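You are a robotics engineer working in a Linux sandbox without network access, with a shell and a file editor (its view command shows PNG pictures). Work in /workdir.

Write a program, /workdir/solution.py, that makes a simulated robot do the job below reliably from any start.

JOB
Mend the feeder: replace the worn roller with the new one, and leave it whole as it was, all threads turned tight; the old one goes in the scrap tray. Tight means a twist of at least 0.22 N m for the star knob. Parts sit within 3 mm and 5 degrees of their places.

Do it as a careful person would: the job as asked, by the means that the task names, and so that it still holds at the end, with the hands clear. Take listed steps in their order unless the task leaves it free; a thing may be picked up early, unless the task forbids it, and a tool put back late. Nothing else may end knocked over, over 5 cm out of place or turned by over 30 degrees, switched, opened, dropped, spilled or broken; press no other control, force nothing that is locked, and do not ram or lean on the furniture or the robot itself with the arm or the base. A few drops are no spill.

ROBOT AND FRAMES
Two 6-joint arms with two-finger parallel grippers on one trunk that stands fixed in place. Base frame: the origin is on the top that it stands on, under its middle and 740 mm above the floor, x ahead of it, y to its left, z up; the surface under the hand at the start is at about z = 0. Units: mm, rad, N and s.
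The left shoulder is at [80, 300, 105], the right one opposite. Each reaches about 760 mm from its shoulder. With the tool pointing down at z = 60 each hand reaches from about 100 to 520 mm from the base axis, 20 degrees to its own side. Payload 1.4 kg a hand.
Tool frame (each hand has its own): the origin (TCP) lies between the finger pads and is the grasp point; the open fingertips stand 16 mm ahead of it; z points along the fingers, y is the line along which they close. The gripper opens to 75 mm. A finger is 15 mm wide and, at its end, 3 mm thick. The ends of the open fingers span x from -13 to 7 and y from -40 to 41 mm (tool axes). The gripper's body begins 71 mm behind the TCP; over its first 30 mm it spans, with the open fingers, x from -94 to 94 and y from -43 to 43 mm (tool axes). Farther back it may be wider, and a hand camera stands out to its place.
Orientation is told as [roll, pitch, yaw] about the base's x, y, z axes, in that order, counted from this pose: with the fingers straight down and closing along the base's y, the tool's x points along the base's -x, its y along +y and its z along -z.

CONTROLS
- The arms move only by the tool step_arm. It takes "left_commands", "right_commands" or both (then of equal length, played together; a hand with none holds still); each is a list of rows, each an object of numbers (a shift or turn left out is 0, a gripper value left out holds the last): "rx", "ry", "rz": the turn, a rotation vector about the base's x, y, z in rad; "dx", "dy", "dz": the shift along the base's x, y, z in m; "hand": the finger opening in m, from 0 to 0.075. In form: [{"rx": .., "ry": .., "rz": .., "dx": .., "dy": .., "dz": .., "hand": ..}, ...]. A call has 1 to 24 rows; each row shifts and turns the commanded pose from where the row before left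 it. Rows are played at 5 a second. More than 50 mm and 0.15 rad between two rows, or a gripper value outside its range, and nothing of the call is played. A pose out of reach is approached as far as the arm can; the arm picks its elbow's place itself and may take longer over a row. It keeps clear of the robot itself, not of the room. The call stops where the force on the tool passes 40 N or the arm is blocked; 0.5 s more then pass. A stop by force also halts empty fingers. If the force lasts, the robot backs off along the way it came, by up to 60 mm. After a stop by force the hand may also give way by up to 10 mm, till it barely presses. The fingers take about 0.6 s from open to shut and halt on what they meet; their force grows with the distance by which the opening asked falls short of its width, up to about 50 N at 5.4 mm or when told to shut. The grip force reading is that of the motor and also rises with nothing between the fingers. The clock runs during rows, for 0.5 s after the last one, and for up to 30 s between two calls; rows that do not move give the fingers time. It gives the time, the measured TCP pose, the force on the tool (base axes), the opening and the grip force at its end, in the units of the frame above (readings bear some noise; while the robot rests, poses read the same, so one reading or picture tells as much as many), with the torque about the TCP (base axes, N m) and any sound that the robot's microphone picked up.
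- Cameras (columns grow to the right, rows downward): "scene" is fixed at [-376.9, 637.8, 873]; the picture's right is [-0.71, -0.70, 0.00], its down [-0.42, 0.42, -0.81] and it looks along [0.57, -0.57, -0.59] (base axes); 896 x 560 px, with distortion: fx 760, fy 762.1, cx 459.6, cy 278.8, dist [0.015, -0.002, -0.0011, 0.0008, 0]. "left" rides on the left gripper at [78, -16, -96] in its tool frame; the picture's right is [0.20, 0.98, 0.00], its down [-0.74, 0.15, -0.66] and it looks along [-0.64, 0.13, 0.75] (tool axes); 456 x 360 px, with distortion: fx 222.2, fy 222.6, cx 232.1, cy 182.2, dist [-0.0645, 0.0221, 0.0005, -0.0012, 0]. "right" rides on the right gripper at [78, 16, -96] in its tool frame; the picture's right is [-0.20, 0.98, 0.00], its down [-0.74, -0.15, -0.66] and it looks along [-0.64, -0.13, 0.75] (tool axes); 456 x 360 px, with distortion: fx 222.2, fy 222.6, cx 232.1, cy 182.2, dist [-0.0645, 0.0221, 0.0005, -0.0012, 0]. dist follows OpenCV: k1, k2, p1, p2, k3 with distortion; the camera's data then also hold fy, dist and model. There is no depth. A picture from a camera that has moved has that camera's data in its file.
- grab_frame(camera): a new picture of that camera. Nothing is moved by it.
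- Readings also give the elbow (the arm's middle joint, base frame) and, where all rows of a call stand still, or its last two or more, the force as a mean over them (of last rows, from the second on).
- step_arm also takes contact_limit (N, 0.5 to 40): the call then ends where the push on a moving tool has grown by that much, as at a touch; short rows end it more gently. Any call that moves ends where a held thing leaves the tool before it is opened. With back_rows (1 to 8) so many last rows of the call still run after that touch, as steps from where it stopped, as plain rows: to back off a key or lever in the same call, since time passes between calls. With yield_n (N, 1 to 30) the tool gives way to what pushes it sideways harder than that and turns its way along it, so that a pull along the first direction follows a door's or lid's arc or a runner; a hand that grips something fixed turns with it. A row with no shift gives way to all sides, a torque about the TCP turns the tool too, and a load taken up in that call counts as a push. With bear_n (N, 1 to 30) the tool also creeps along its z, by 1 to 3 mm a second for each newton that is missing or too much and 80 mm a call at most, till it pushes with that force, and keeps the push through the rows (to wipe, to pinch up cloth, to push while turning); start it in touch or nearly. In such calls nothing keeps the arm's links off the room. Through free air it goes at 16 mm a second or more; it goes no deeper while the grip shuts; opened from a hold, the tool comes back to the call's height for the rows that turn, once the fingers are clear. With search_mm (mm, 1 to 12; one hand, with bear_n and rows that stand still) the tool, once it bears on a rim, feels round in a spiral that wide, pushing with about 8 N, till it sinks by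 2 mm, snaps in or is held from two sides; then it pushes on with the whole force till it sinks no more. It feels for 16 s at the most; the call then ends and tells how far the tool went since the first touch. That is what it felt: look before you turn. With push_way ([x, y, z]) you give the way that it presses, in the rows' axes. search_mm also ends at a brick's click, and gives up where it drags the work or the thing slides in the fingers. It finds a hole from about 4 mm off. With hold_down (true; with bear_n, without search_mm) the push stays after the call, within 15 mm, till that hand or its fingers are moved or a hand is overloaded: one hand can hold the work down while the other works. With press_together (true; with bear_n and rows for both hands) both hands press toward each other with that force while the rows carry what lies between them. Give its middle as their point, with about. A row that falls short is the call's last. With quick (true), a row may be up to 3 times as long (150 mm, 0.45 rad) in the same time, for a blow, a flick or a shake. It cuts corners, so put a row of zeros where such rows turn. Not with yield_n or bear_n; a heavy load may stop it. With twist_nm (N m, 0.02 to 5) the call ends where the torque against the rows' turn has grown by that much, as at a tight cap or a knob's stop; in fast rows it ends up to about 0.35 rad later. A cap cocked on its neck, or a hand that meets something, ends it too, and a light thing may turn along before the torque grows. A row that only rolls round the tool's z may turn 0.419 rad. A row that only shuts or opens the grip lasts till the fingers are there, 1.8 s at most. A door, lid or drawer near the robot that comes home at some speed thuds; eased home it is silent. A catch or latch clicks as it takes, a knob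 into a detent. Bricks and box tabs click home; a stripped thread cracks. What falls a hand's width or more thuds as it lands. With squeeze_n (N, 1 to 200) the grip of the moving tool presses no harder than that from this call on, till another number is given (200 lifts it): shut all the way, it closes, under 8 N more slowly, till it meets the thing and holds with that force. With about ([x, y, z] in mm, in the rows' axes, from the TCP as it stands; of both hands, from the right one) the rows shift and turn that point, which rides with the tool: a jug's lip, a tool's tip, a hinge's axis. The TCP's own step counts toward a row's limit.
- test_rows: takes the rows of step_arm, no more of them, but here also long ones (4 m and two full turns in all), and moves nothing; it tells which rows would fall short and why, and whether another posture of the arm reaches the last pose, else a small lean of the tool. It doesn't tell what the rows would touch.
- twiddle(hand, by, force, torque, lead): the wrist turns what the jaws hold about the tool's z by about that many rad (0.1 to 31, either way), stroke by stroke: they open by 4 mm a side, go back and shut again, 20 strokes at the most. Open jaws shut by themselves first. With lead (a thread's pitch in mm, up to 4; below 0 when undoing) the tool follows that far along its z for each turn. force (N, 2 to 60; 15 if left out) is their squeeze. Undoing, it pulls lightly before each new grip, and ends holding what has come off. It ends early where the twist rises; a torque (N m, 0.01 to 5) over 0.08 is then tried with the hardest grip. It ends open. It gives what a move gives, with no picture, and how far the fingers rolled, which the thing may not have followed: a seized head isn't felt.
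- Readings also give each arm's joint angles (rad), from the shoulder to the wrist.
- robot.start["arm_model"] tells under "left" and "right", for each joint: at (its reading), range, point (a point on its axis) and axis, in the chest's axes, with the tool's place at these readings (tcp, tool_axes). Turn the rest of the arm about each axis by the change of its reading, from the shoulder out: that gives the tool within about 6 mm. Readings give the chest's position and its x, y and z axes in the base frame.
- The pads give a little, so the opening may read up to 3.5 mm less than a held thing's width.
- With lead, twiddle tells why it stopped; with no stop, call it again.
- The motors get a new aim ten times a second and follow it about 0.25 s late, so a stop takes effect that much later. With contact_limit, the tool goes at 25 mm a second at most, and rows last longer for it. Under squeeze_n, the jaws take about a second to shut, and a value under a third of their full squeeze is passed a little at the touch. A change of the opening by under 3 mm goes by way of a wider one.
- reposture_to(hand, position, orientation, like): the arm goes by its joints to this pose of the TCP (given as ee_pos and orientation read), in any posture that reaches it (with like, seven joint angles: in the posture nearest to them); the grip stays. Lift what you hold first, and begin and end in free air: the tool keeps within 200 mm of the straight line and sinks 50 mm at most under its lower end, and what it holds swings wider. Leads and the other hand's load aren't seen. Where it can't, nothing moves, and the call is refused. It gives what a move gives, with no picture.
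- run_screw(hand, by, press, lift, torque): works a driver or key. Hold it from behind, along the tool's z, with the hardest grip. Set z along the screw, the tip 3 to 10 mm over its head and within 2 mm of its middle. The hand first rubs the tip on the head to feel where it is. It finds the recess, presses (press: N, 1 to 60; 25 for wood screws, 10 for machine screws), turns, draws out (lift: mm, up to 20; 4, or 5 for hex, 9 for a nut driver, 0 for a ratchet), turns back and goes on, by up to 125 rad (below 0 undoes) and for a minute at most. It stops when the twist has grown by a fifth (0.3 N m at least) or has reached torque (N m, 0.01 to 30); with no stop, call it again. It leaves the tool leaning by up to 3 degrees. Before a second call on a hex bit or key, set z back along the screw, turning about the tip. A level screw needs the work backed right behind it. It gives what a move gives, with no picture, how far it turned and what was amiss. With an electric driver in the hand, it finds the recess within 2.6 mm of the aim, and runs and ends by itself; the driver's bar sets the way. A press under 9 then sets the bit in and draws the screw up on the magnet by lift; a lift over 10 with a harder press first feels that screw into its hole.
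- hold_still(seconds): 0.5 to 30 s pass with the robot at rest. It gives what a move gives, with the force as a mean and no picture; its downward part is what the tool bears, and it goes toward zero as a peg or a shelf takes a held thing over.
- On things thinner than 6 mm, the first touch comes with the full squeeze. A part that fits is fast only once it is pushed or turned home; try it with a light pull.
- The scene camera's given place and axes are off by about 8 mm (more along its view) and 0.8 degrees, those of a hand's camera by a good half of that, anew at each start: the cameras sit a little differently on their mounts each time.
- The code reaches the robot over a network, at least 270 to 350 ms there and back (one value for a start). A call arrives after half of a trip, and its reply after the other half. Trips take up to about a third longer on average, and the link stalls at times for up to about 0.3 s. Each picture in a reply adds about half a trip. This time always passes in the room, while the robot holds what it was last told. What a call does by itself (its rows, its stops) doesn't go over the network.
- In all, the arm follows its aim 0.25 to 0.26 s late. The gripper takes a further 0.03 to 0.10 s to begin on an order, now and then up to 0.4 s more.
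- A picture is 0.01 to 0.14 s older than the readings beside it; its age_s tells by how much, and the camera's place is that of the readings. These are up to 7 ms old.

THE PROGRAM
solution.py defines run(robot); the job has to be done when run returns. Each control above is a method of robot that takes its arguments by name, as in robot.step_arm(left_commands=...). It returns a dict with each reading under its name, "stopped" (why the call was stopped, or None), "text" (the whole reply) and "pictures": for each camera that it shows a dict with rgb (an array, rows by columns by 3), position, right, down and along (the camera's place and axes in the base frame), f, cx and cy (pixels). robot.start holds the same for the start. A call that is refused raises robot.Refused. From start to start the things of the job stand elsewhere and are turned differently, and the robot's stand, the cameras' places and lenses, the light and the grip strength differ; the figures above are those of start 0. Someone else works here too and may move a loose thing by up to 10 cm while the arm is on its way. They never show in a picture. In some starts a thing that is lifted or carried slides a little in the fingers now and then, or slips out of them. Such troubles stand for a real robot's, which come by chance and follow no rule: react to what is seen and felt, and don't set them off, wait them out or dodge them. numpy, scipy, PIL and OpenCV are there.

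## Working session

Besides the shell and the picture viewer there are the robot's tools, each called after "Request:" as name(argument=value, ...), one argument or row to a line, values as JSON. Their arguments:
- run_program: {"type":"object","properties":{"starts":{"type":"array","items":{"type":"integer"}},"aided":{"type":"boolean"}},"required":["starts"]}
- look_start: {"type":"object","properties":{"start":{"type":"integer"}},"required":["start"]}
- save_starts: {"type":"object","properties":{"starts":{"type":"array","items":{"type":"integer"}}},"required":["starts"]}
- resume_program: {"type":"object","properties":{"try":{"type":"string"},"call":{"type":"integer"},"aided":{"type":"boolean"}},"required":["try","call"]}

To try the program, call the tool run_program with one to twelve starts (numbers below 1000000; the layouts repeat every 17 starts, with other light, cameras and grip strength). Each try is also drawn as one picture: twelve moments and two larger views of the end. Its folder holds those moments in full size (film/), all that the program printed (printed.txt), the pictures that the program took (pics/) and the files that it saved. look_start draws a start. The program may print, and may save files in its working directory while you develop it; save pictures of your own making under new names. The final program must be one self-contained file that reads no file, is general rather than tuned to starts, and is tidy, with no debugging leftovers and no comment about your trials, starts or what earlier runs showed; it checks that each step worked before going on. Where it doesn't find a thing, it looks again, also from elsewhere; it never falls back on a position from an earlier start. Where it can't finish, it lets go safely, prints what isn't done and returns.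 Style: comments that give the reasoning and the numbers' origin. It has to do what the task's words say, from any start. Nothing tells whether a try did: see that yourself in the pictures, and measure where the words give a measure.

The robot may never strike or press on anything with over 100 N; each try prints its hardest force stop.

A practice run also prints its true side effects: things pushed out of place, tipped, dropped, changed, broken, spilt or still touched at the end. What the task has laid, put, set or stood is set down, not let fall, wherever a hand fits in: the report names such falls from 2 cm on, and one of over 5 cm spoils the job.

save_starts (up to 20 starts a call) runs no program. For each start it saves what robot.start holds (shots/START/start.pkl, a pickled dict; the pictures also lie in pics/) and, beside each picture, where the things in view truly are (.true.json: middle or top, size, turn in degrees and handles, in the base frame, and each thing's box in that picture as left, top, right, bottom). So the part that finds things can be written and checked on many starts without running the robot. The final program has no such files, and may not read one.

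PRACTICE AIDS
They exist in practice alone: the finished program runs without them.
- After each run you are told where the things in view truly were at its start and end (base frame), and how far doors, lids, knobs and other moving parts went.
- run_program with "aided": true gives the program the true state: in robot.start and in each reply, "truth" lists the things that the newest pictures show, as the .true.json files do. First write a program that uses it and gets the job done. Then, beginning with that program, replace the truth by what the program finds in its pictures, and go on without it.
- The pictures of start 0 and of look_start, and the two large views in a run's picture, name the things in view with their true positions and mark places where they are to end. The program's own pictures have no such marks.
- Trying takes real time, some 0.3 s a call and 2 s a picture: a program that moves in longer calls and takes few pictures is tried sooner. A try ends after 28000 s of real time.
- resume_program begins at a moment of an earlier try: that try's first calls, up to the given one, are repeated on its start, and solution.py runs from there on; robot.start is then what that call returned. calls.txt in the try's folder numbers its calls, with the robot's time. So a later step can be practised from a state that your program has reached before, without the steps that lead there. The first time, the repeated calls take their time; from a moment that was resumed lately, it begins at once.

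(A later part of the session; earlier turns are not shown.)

View /workdir/pics/m0.png

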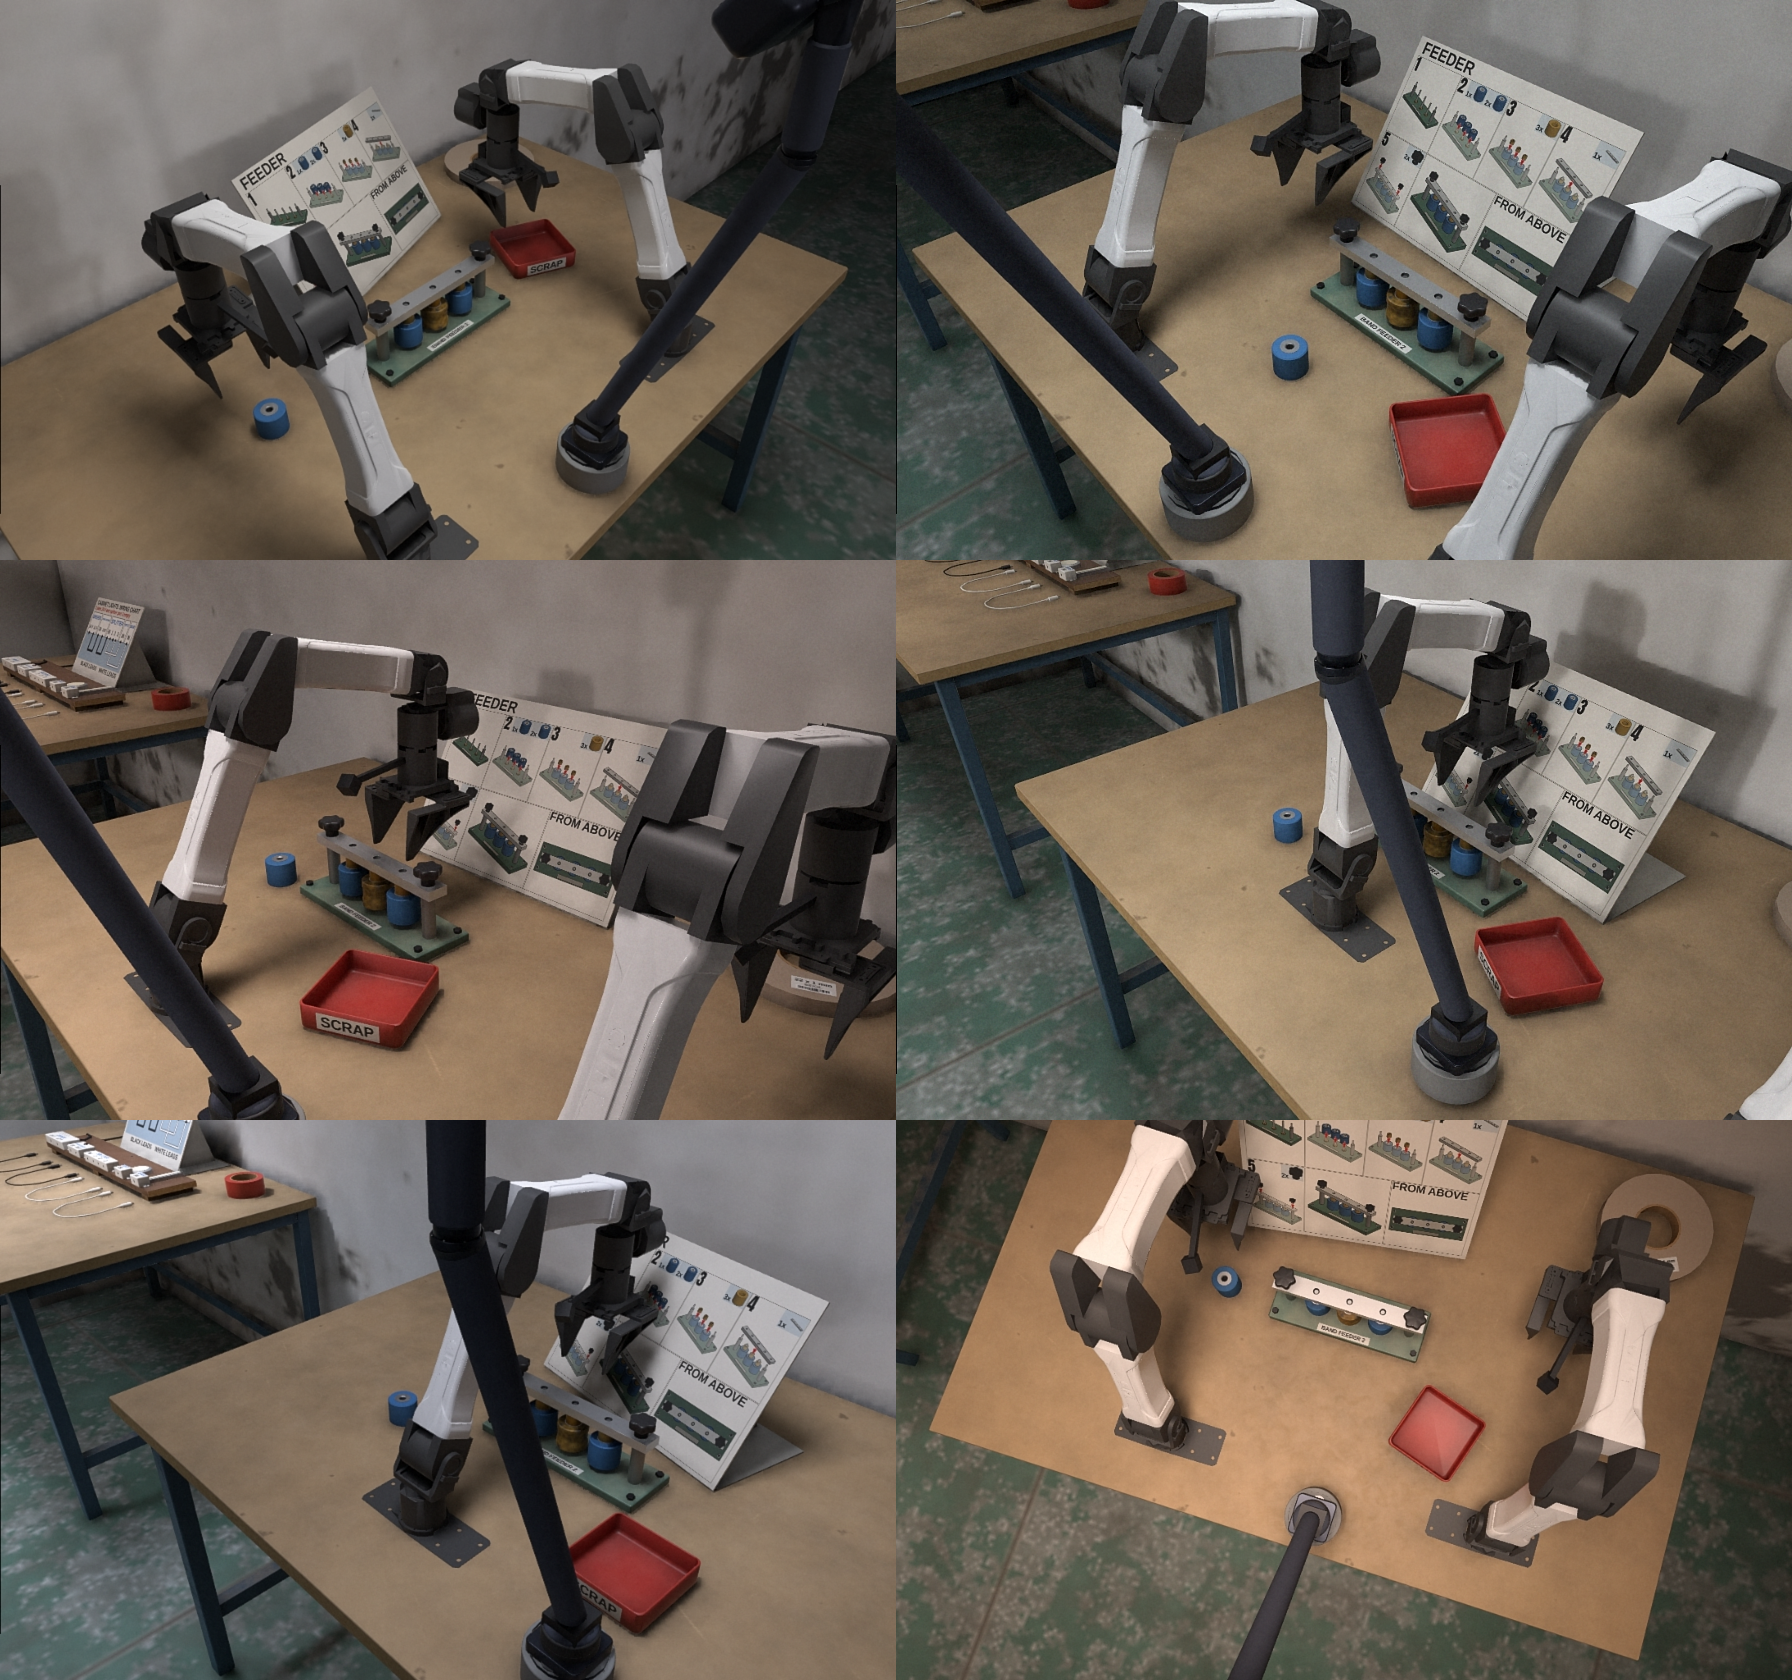

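View /workdir/pics/m1.png

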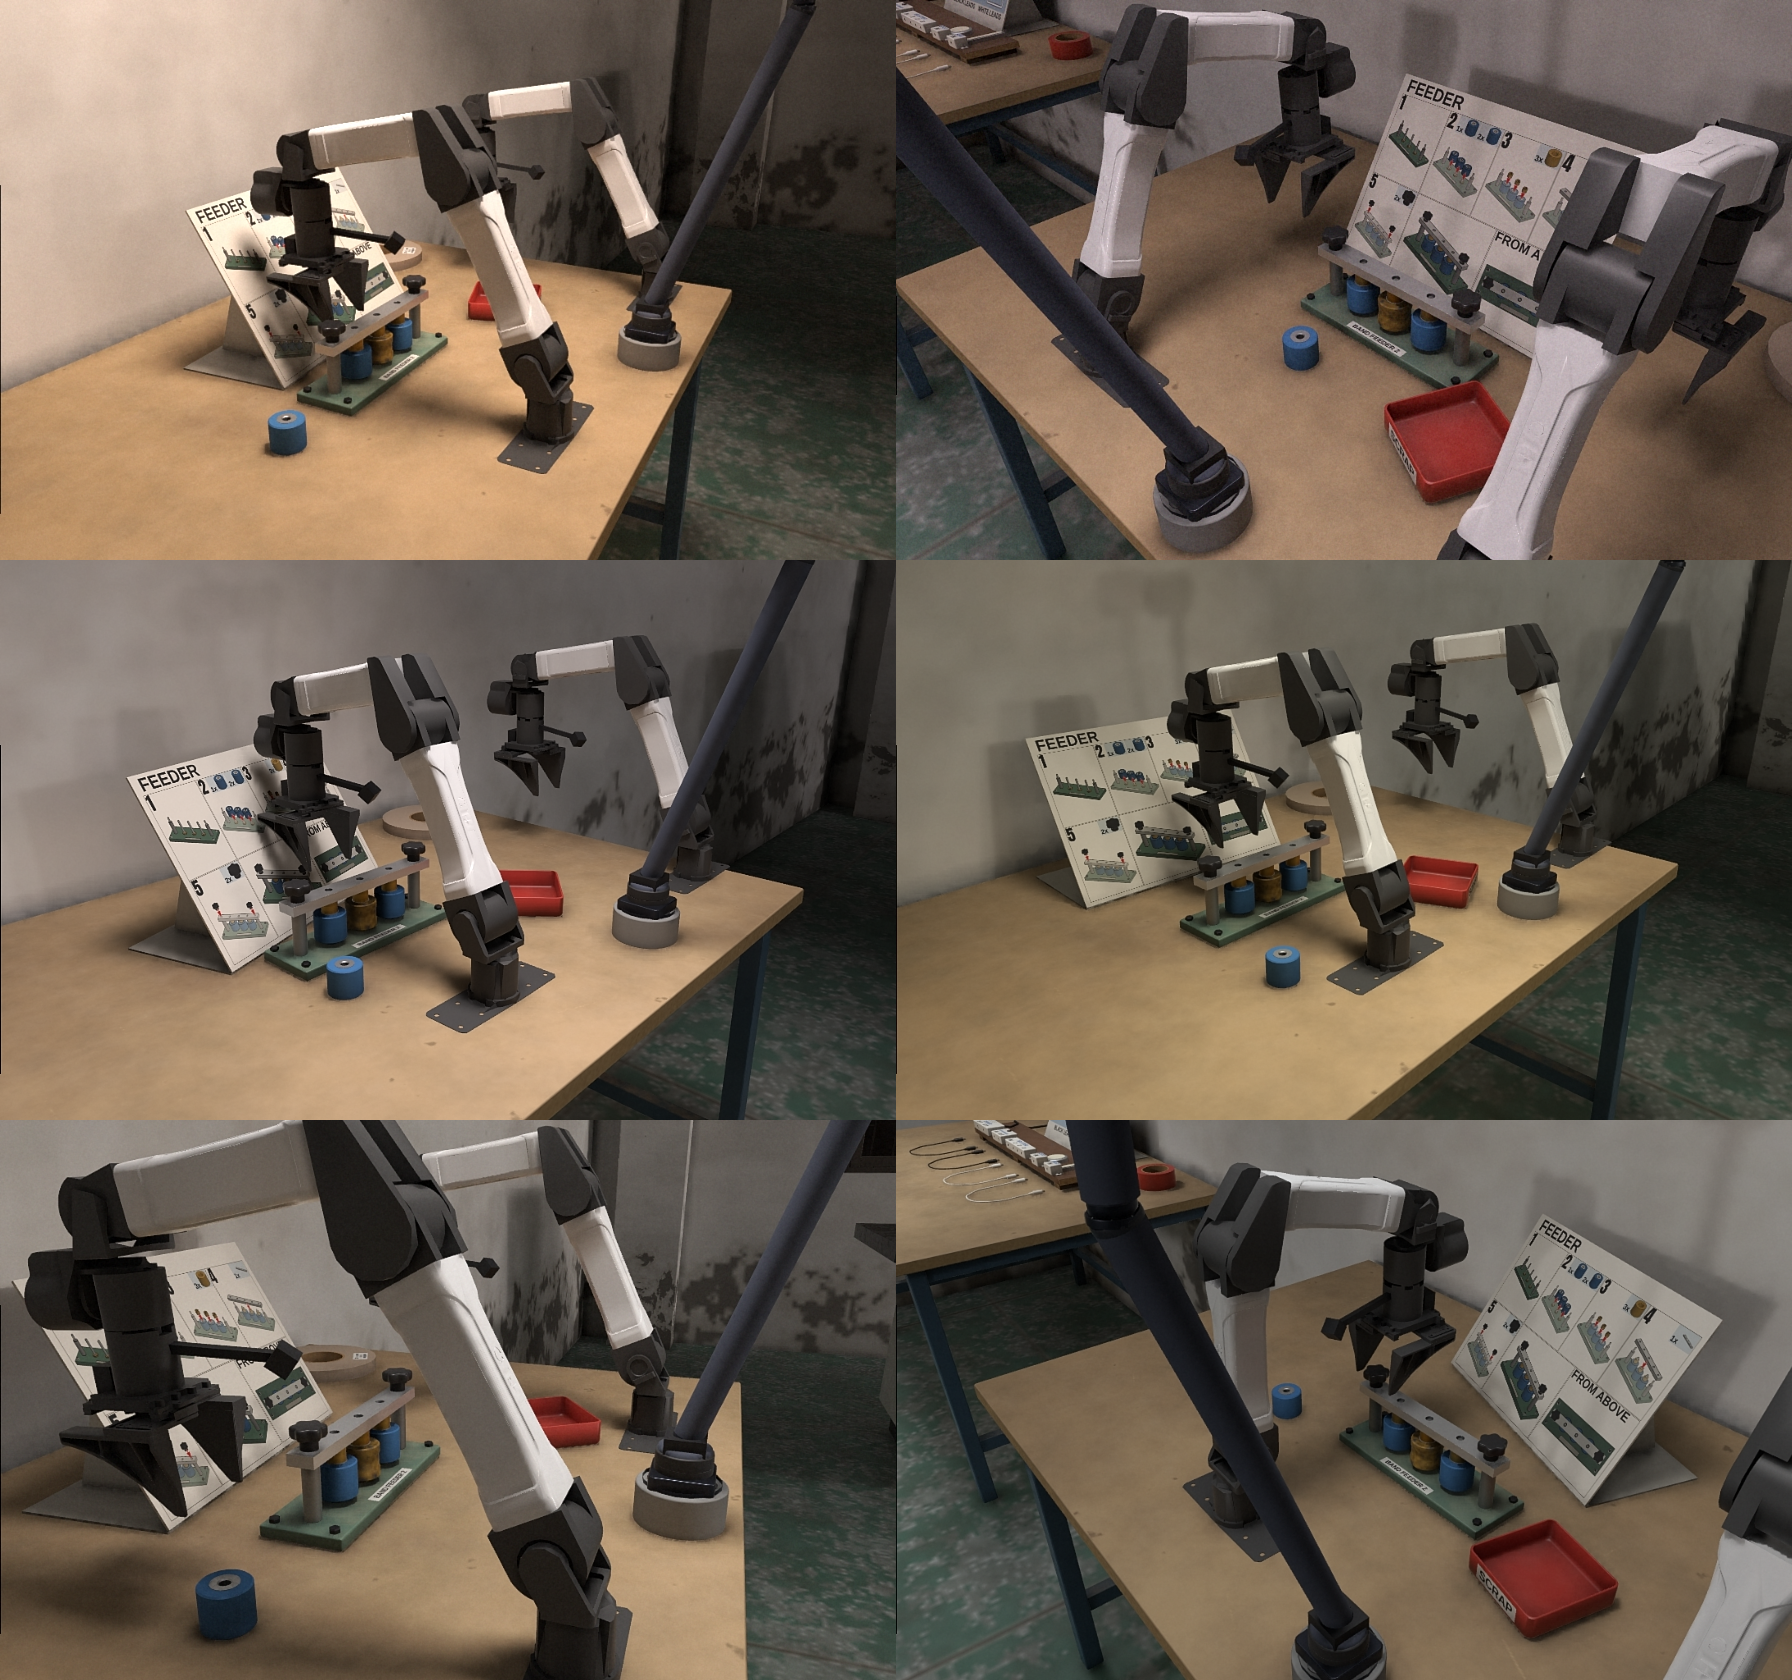

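View /workdir/pics/m2.png

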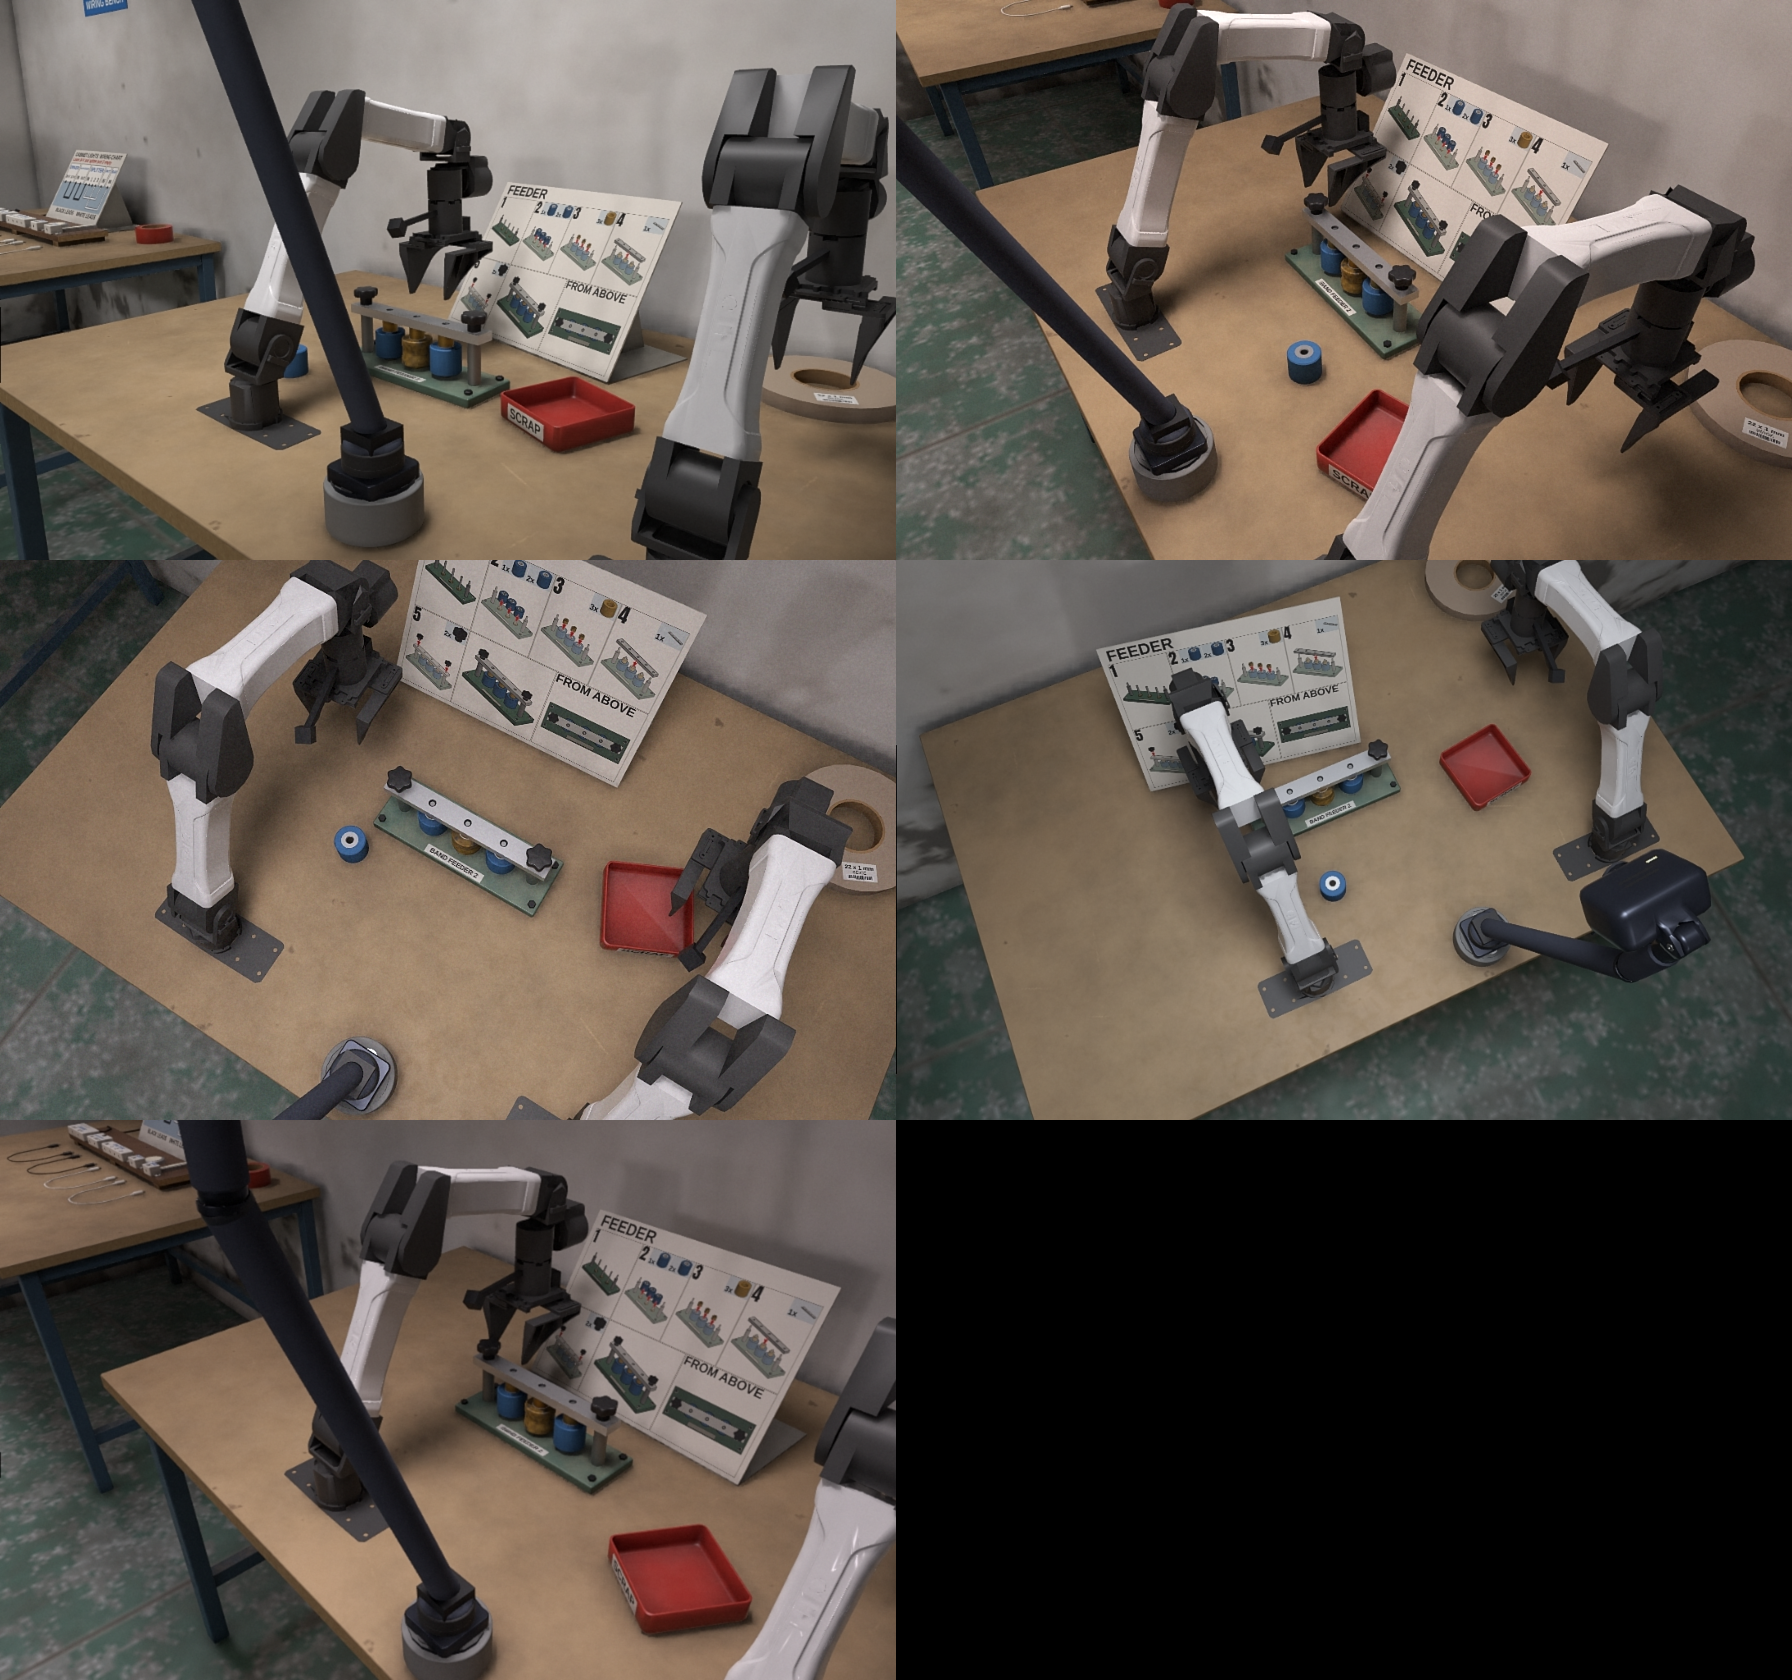

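```bash
cd /workdir; python3 -c "
import pickle,cv2,numpy as np
L=lambda i,c: pickle.load(open(f'/workdir/shots/{i}/start.pkl','rb'))['pictures'][c]['rgb']
a=cv2.resize(L(1,'scene')[20:420,400:780],None,fx=3,fy=3,interpolation=cv2.INTER_CUBIC)
cv2.imwrite('pics/a.png',a[...,::-1])
ims=[L(i,'left') for i in (2,3,4,6,8,9,11,12,13,15,16,10)]
im=np.vstack([np.hstack(ims[k:k+4]) for k in (0,4,8)])
cv2.imwrite('pics/b.png',im[...,::-1])
"
```

```text
(no output)
```

View /workdir/pics/a.png

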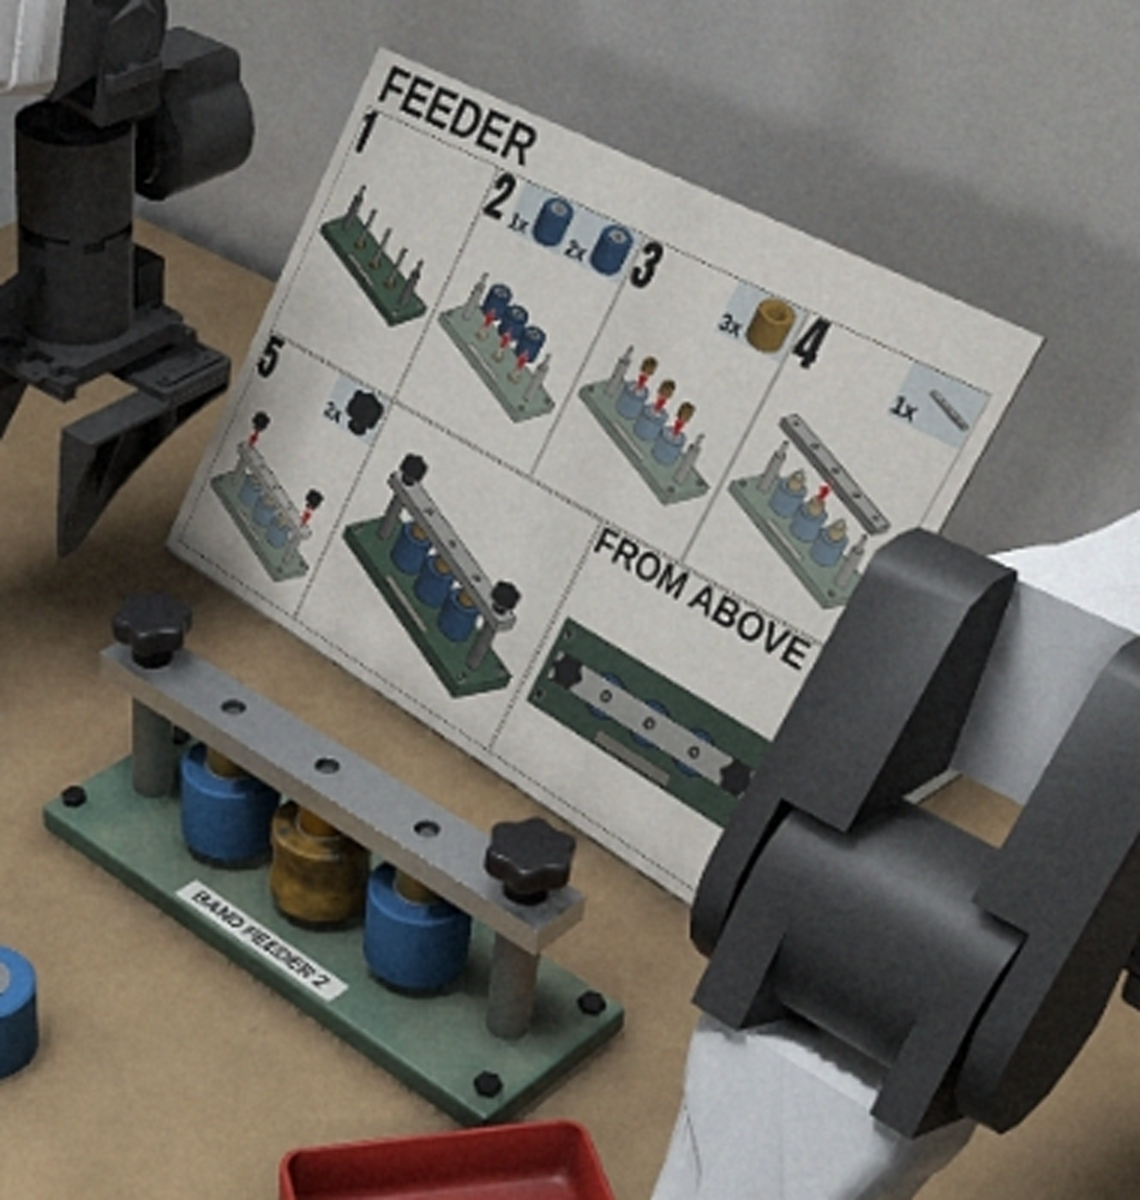

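View /workdir/pics/b.png

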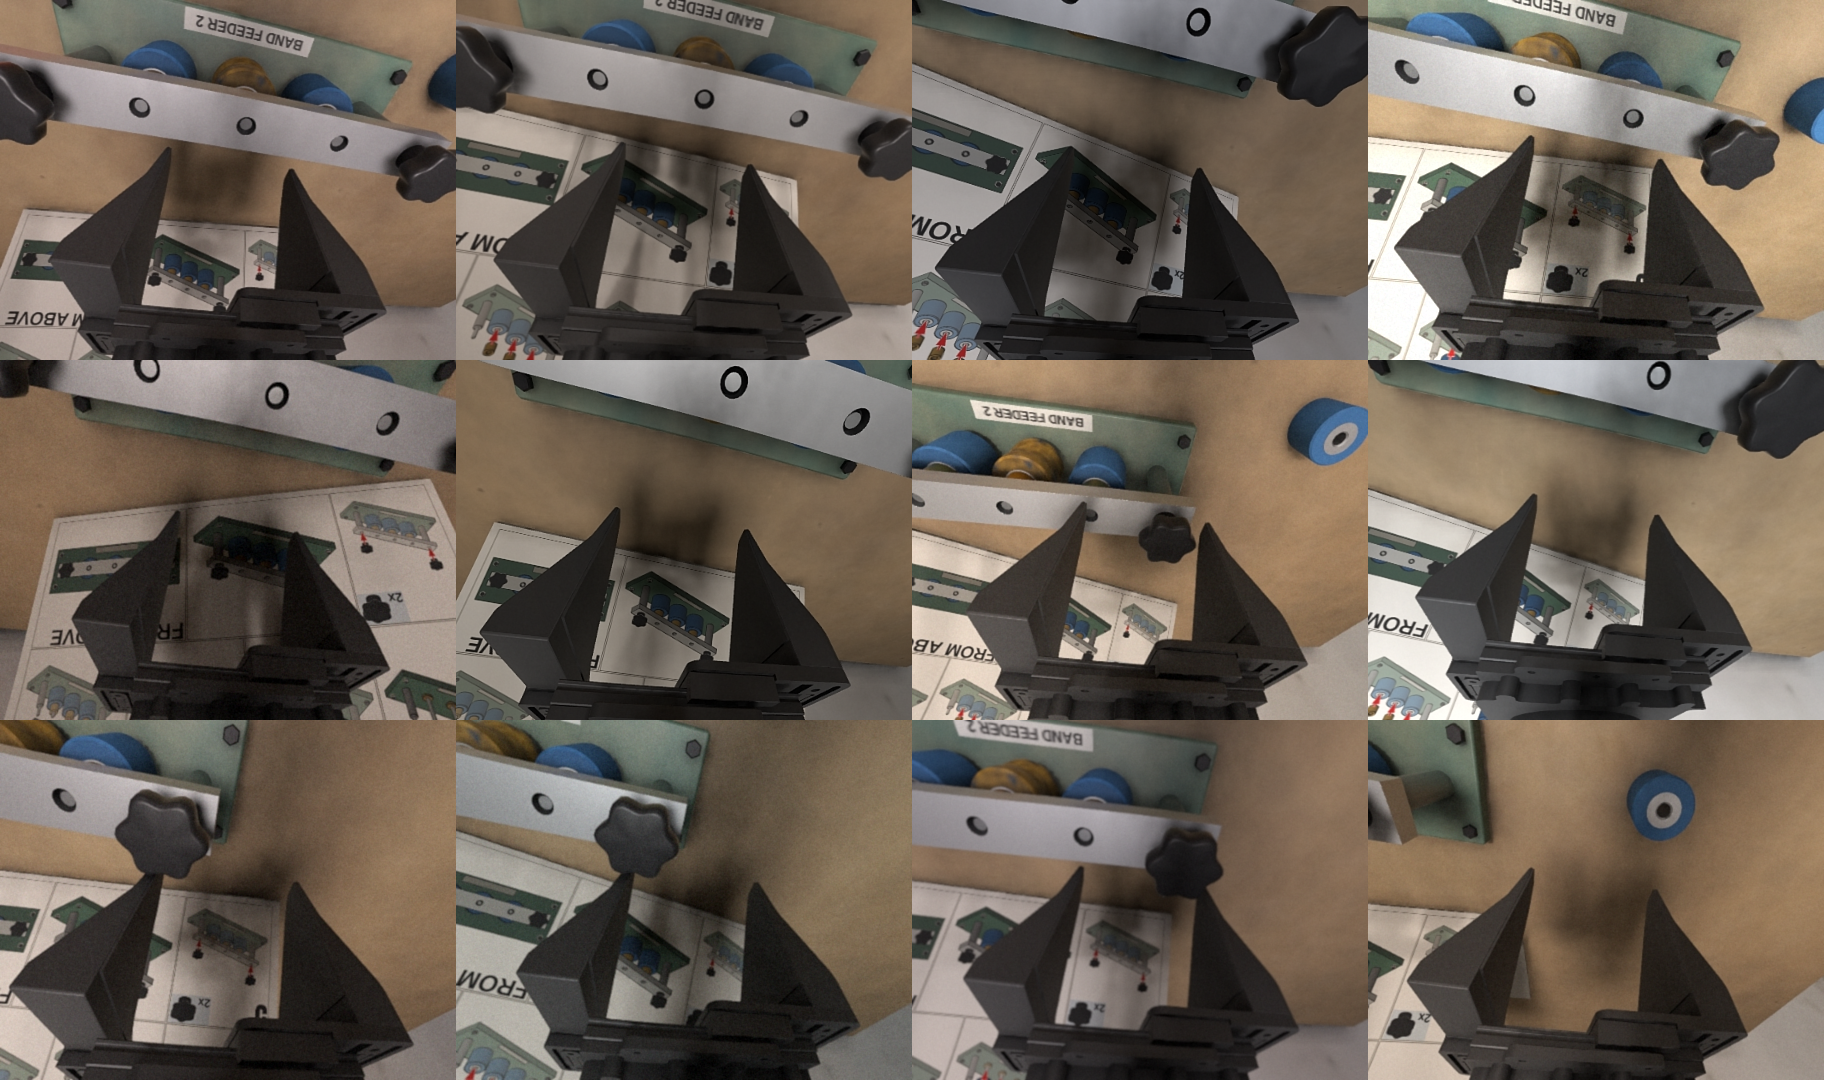

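```bash
mkdir -p /workdir/dev; cd /workdir; cat > solution.py <<'EOF'
import numpy as np, pickle, os, sys
def show(tag, r):
    print('---', tag); print(r['text']); print('keys', [k for k in r], list(r.get('pictures', {})))
def run(robot):
    print(os.getcwd(), os.listdir('.'), sys.version, os.path.exists('/workdir/dev'), os.cpu_count())
    print([m for m in dir(robot) if not m.startswith('_')])
    print(robot.start.get('truth'))
    r = robot.step_arm(left_commands=[{'dz':0.02}]*2); show('up', r)
    print(r.get('truth'))
    for i in range(3):
        r = robot.step_arm(left_commands=[{'dz':0.0}]); print(r['t'], r['left_ee_pos'], r['left_orientation'], r['left_contact_force'])
    for d in (0.001,)*6+(-0.001,)*8:
        r = robot.step_arm(left_commands=[{'dx':d}]); print('dx',d,r['t'], r['left_ee_pos'], r['left_orientation'], r['left_contact_force'])
    for d in (0.001,)*6+(-0.001,)*8:
        r = robot.step_arm(left_commands=[{'dy':d}]); print('dy',d,r['t'], r['left_ee_pos'], r['left_orientation'], r['left_contact_force'])
    r = robot.test_rows(left_commands=[{'dz':0.1}]); show('test', r)
    r = robot.grab_frame(camera='left'); show('grab', r)
    r = robot.hold_still(seconds=1); show('hold', r)
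EOF
```

```text
(no output)
```

Request:
run_program(
  starts=[1],
  aided=true,
)

```text
start 1: the program ran to its end; ended at 36 s after 35 calls; force stops 0; side effects: none; picture: runs/002_start1/film.png
truly, at the start (base frame, mm): rubber roller middle [370.0, 110.0, 43.0], turned -90.0 degrees; brass collar middle [370.0, 110.0, 73.0], turned -90.0 degrees; new roller middle [203.0, 98.0, 21.0], turned 67.0 degrees; brass collar middle [370.0, 50.0, 73.0], turned -90.0 degrees; rubber roller middle [370.0, -10.0, 43.0], turned -90.0 degrees; brass collar middle [370.0, -10.0, 73.0], turned -90.0 degrees; bridge bar middle [370.0, 50.0, 90.0], turned -90.0 degrees; star knob middle [370.0, 165.0, 110.0], turned -90.0 degrees; star knob middle [370.0, -65.0, 110.0], turned -90.0 degrees; worn roller middle [370.0, 50.0, 43.0], turned -90.0 degrees; scrap tray top [246.0, -147.0, 4.0], turned -125.0 degrees; scrap tray middle [246.0, -147.0, 18.0], turned -125.0 degrees; leaflet middle [617.0, 115.0, 133.0], turned -94.0 degrees; edge band roll middle [700.0, -450.0, 11.0], turned -65.0 degrees
truly, at the end (base frame, mm): rubber roller middle [370.0, 110.0, 43.0], turned -90.0 degrees; brass collar middle [370.0, 110.0, 73.0], turned -90.0 degrees; new roller middle [203.0, 98.0, 21.0], turned 67.0 degrees; brass collar middle [370.0, 50.0, 73.0], turned -90.0 degrees; rubber roller middle [370.0, -10.0, 43.0], turned -90.0 degrees; brass collar middle [370.0, -10.0, 73.0], turned -90.0 degrees; bridge bar middle [370.0, 50.0, 90.0], turned -90.0 degrees; star knob middle [370.0, 165.0, 110.0], turned -90.0 degrees; star knob middle [370.0, -65.0, 110.0], turned -90.0 degrees; worn roller middle [370.0, 50.0, 43.0], turned -90.0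 degrees; scrap tray top [246.0, -147.0, 4.0], turned -125.0 degrees; scrap tray middle [246.0, -147.0, 18.0], turned -125.0 degrees; leaflet middle [617.0, 115.0, 133.0], turned -94.0 degrees; edge band roll middle [700.0, -450.0, 11.0], turned -65.0 degrees
147.6] [-0.007, 0.023, 0.002] [1.7, -0.1, 0.8]
dy 0.001 22.9 [393.4, 298.4, 147.4] [-0.007, 0.023, 0.002] [1.9, -1.6, -1.4]
dy 0.001 23.9 [393.4, 299.7, 146.8] [-0.007, 0.023, 0.002] [-1.3, -0.2, -1.9]
dy 0.001 25.0 [393.4, 300.6, 147.3] [-0.007, 0.021, 0.002] [2.9, 0.2, 1.0]
dy -0.001 26.0 [393.4, 300.4, 147.3] [-0.007, 0.021, 0.002] [2.1, 0.1, 0.0]
dy -0.001 27.1 [393.7, 300.2, 146.9] [-0.007, 0.021, 0.002] [3.5, -0.5, 0.6]
dy -0.001 28.1 [393.8, 299.5, 146.8] [-0.007, 0.021, 0.0] [3.4, -0.4, 0.8]
dy -0.001 29.1 [393.8, 299.1, 146.8] [-0.007, 0.021, 0.0] [2.0, -0.6, 1.6]
dy -0.001 30.2 [393.7, 298.2, 146.9] [-0.007, 0.021, 0.0] [2.9, 0.5, 0.2]
dy -0.001 31.2 [393.4, 297.3, 146.8] [-0.007, 0.021, -0.002] [1.9, 0.1, 0.0]
dy -0.001 32.2 [393.7, 295.9, 147.0] [-0.007, 0.021, -0.002] [2.6, -0.2, 0.8]
dy -0.001 33.3 [393.5, 294.9, 146.9] [-0.007, 0.021, -0.002] [2.2, 0.2, 0.9]
--- test
left hand would fall short: row 1 (row 1: joint 4 at its end (1 is at the shoulder); short by 98.0 mm and 0.0 rad; no clear posture reaches the last pose from here; it does with the tool turned by [0.367, -0.367, 0.0] rad about the base axes)
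keys ['stopped', 'text', 'left hand would fall short', 'truth', 'pictures'] []
--- grab
taken
keys ['stopped', 'text', 'taken', 'truth', 'pictures'] ['left']
--- hold
t: 36.0
left_ee_pos: [393.5, 294.9, 146.9]
left_orientation: [-0.007, 0.021, -0.002]
left_contact_force: [3.0, -0.9, 0.8]
left_mean force: [2.31, 0.29, 0.62]
left_ft_torque: [-0.02, 0.02, -0.03]
left_width: 75.0
left_finger_force: 0.1
left_joint angles: [0.01, 0.447, 0.0, 1.194, 1.524, 1.564, 0.009]
left_elbow: [194.1, 298.8, 343.0]
right_ee_pos: [397.4, -295.7, 120.6]
right_orientation: [0.009, 0.028, 0.014]
right_contact_force: [-0.6, 0.1, 0.9]
right_mean force: [-0.03, 0.11, 0.01]
right_ft_torque: [0.01, 0.01, 0.04]
right_width: 75.0
right_finger_force: 0.0
right_joint angles: [0.009, 0.457, 0.0, 1.285, 1.428, 1.562, -0.005]
right_elbow: [195.9, -299.0, 342.2]
chest position: [-0.1, -0.0, 104.8]
chest axes: [[1.0, 0.0, 0.0], [0.0, 1.0, 0.0], [0.0, 0.0, 1.0]]
keys ['stopped', 'text', 't', 'left_ee_pos', 'left_orientation', 'left_contact_force', 'left_mean force', 'left_ft_torque', 'left_width', 'left_finger_force', 'left_joint angles', 'left_elbow', 'right_ee_pos', 'right_orientation', 'right_contact_force', 'right_mean force', 'right_ft_torque', 'right_width', 'right_finger_force', 'right_joint angles', 'right_elbow', 'chest position', 'chest axes', 'truth', 'pictures'] []
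```

```bash
cd /workdir; ls -R runs/002_start1 | head -40; cut -c1-400 runs/002_start1/printed.txt | head -75; head -5 runs/002_start1/calls.txt
```

```text
runs/002_start1:
calls.txt
film
film.png
pics
printed.txt
solution.py

runs/002_start1/film:
00_0s.png
01_5s.png
02_5s.png
03_10s.png
04_16s.png
05_16s.png
06_21s.png
07_21s.png
08_26s.png
09_31s.png
10_31s.png
11_36s.png

runs/002_start1/pics:
000_left.json
000_left.png
000_right.json
000_right.png
000_scene.json
000_scene.png
040_left.json
040_left.png
/workdir/runs/002_start1 ['.link', 'solution.py', 'printed.txt', 'pics'] 3.13.15 (main, Aug  5 2026, 12:25:43) [GCC 15.3.0] True 2
['Refused', 'start']
[{'name': 'rubber roller', 'centre': [370.0, 110.0, 43.0], 'size': [48.0, 48.0, 42.0], 'yaw': -90.0, 'tilt': 0, 'foot_top_z': [22.0, 64.0]}, {'name': 'brass collar', 'centre': [370.0, 110.0, 73.0], 'size': [24.0, 24.0, 18.0], 'yaw': -90.0, 'tilt': 0, 'foot_top_z': [64.0, 82.0]}, {'name': 'new roller', 'centre': [203.0, 98.0, 21.0], 'size': [48.0, 48.0, 42.0], 'yaw': 67.0, 'tilt': 0, 'foot_top_z': 
--- up
t: 1.1
left_ee_pos: [395.0, 295.8, 150.8]
left_orientation: [-0.007, 0.012, 0.0]
left_contact_force: [-5.2, 0.4, -2.4]
left_ft_torque: [-0.01, -0.03, -0.01]
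left_width: 75.0
left_finger_force: 0.1
left_joint angles: [0.009, 0.447, 0.0, 1.175, 1.532, 1.564, 0.009]
left_elbow: [194.0, 299.0, 342.9]
left hand out of reach, approached as far as the arm can: row 2 (row 2: joint 4 at its end (1 is at the shoulder); short by 5.0 mm and 0.0 rad)
right_ee_pos: [397.4, -295.7, 120.6]
right_orientation: [0.009, 0.028, 0.014]
right_contact_force: [0.0, 0.3, -0.5]
right_ft_torque: [-0.03, 0.03, 0.02]
right_width: 75.0
right_finger_force: 0.1
right_joint angles: [0.009, 0.457, 0.0, 1.285, 1.428, 1.562, -0.005]
right_elbow: [195.9, -299.0, 342.2]
left joints allow a turn about the tool's z of: [2.094, -2.094]
chest position: [-0.1, -0.0, 104.8]
chest axes: [[1.0, 0.0, 0.0], [0.0, 1.0, 0.0], [0.0, 0.0, 1.0]]
keys ['stopped', 'text', 't', 'left_ee_pos', 'left_orientation', 'left_contact_force', 'left_ft_torque', 'left_width', 'left_finger_force', 'left_joint angles', 'left_elbow', 'left hand out of reach, approached as far as the arm can', 'right_ee_pos', 'right_orientation', 'right_contact_force', 'right_ft_torque', 'right_width', 'right_finger_force', 'right_joint angles', 'right_elbow', "left joints
[{'name': 'rubber roller', 'centre': [370.0, 110.0, 43.0], 'size': [48.0, 48.0, 42.0], 'yaw': -90.0, 'tilt': 0, 'foot_top_z': [22.0, 64.0]}, {'name': 'brass collar', 'centre': [370.0, 110.0, 73.0], 'size': [24.0, 24.0, 18.0], 'yaw': -90.0, 'tilt': 0, 'foot_top_z': [64.0, 82.0]}, {'name': 'new roller', 'centre': [203.0, 98.0, 21.0], 'size': [48.0, 48.0, 42.0], 'yaw': 67.0, 'tilt': 0, 'foot_top_z': 
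2.1 [395.1, 295.8, 150.9] [-0.007, 0.012, 0.0] [-4.4, 0.6, -0.6]
3.2 [395.1, 295.8, 150.9] [-0.007, 0.012, 0.0] [-3.7, 0.3, -2.2]
4.2 [395.1, 295.8, 150.9] [-0.007, 0.012, 0.0] [-3.5, -0.8, -1.7]
dx 0.001 5.3 [395.5, 295.3, 151.0] [-0.007, 0.011, 0.0] [0.8, -0.8, 0.4]
dx 0.001 6.3 [395.7, 295.4, 150.6] [-0.007, 0.009, 0.0] [0.6, 0.4, -0.7]
dx 0.001 7.3 [395.7, 295.7, 150.3] [-0.007, 0.011, 0.0] [-3.4, -0.6, -1.5]
dx 0.001 8.4 [396.1, 295.7, 149.5] [-0.007, 0.012, 0.0] [-4.3, -1.3, -2.5]
dx 0.001 9.4 [397.7, 295.1, 149.8] [-0.007, 0.01, -0.002] [-8.5, -1.0, -4.2]
dx 0.001 10.5 [398.7, 295.5, 150.0] [-0.007, 0.007, 0.0] [-3.8, 0.6, -2.7]
dx -0.001 11.5 [398.7, 295.5, 150.0] [-0.007, 0.007, 0.0] [-3.7, 0.7, -1.8]
dx -0.001 12.5 [398.8, 295.3, 150.0] [-0.007, 0.007, 0.0] [-1.2, 0.0, 0.6]
dx -0.001 13.6 [398.8, 295.6, 150.0] [-0.007, 0.007, 0.0] [1.4, -0.3, 1.0]
dx -0.001 14.6 [398.6, 295.9, 149.9] [-0.007, 0.007, 0.002] [1.1, -0.1, 0.2]
dx -0.001 15.6 [397.3, 295.7, 148.5] [-0.007, 0.014, 0.0] [4.0, -1.1, 1.2]
dx -0.001 16.7 [396.2, 295.7, 147.4] [-0.007, 0.019, 0.0] [4.3, -0.4, 1.6]
dx -0.001 17.7 [395.4, 295.7, 146.9] [-0.007, 0.021, 0.0] [5.1, 0.3, 2.1]
dx -0.001 18.8 [393.9, 295.5, 147.5] [-0.007, 0.021, 0.0] [3.9, 1.0, 1.7]
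dy 0.001 19.8 [394.0, 296.1, 147.5] [-0.007, 0.023, 0.001] [3.1, 0.1, 1.4]
dy 0.001 20.9 [393.6, 296.3, 147.9] [-0.007, 0.021, 0.002] [4.2, -1.0, 1.9]
dy 0.001 21.9 [393.3, 297.6, 147.6] [-0.007, 0.023, 0.002] [1.7, -0.1, 0.8]
dy 0.001 22.9 [393.4, 298.4, 147.4] [-0.007, 0.023, 0.002] [1.9, -1.6, -1.4]
dy 0.001 23.9 [393.4, 299.7, 146.8] [-0.007, 0.023, 0.002] [-1.3, -0.2, -1.9]
dy 0.001 25.0 [393.4, 300.6, 147.3] [-0.007, 0.021, 0.002] [2.9, 0.2, 1.0]
dy -0.001 26.0 [393.4, 300.4, 147.3] [-0.007, 0.021, 0.002] [2.1, 0.1, 0.0]
dy -0.001 27.1 [393.7, 300.2, 146.9] [-0.007, 0.021, 0.002] [3.5, -0.5, 0.6]
dy -0.001 28.1 [393.8, 299.5, 146.8] [-0.007, 0.021, 0.0] [3.4, -0.4, 0.8]
dy -0.001 29.1 [393.8, 299.1, 146.8] [-0.007, 0.021, 0.0] [2.0, -0.6, 1.6]
dy -0.001 30.2 [393.7, 298.2, 146.9] [-0.007, 0.021, 0.0] [2.9, 0.5, 0.2]
dy -0.001 31.2 [393.4, 297.3, 146.8] [-0.007, 0.021, -0.002] [1.9, 0.1, 0.0]
dy -0.001 32.2 [393.7, 295.9, 147.0] [-0.007, 0.021, -0.002] [2.6, -0.2, 0.8]
dy -0.001 33.3 [393.5, 294.9, 146.9] [-0.007, 0.021, -0.002] [2.2, 0.2, 0.9]
--- test
left hand would fall short: row 1 (row 1: joint 4 at its end (1 is at the shoulder); short by 98.0 mm and 0.0 rad; no clear posture reaches the last pose from here; it does with the tool turned by [0.367, -0.367, 0.0] rad about the base axes)
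keys ['stopped', 'text', 'left hand would fall short', 'truth', 'pictures'] []
--- grab
taken
keys ['stopped', 'text', 'taken', 'truth', 'pictures'] ['left']
--- hold
t: 36.0
left_ee_pos: [393.5, 294.9, 146.9]
left_orientation: [-0.007, 0.021, -0.002]
left_contact_force: [3.0, -0.9, 0.8]
left_mean force: [2.31, 0.29, 0.62]
left_ft_torque: [-0.02, 0.02, -0.03]
left_width: 75.0
left_finger_force: 0.1
left_joint angles: [0.01, 0.447, 0.0, 1.194, 1.524, 1.564, 0.009]
left_elbow: [194.1, 298.8, 343.0]
1 1.1 s step_arm
2 2.1 s step_arm
3 3.2 s step_arm
4 4.2 s step_arm
5 5.3 s step_arm
```

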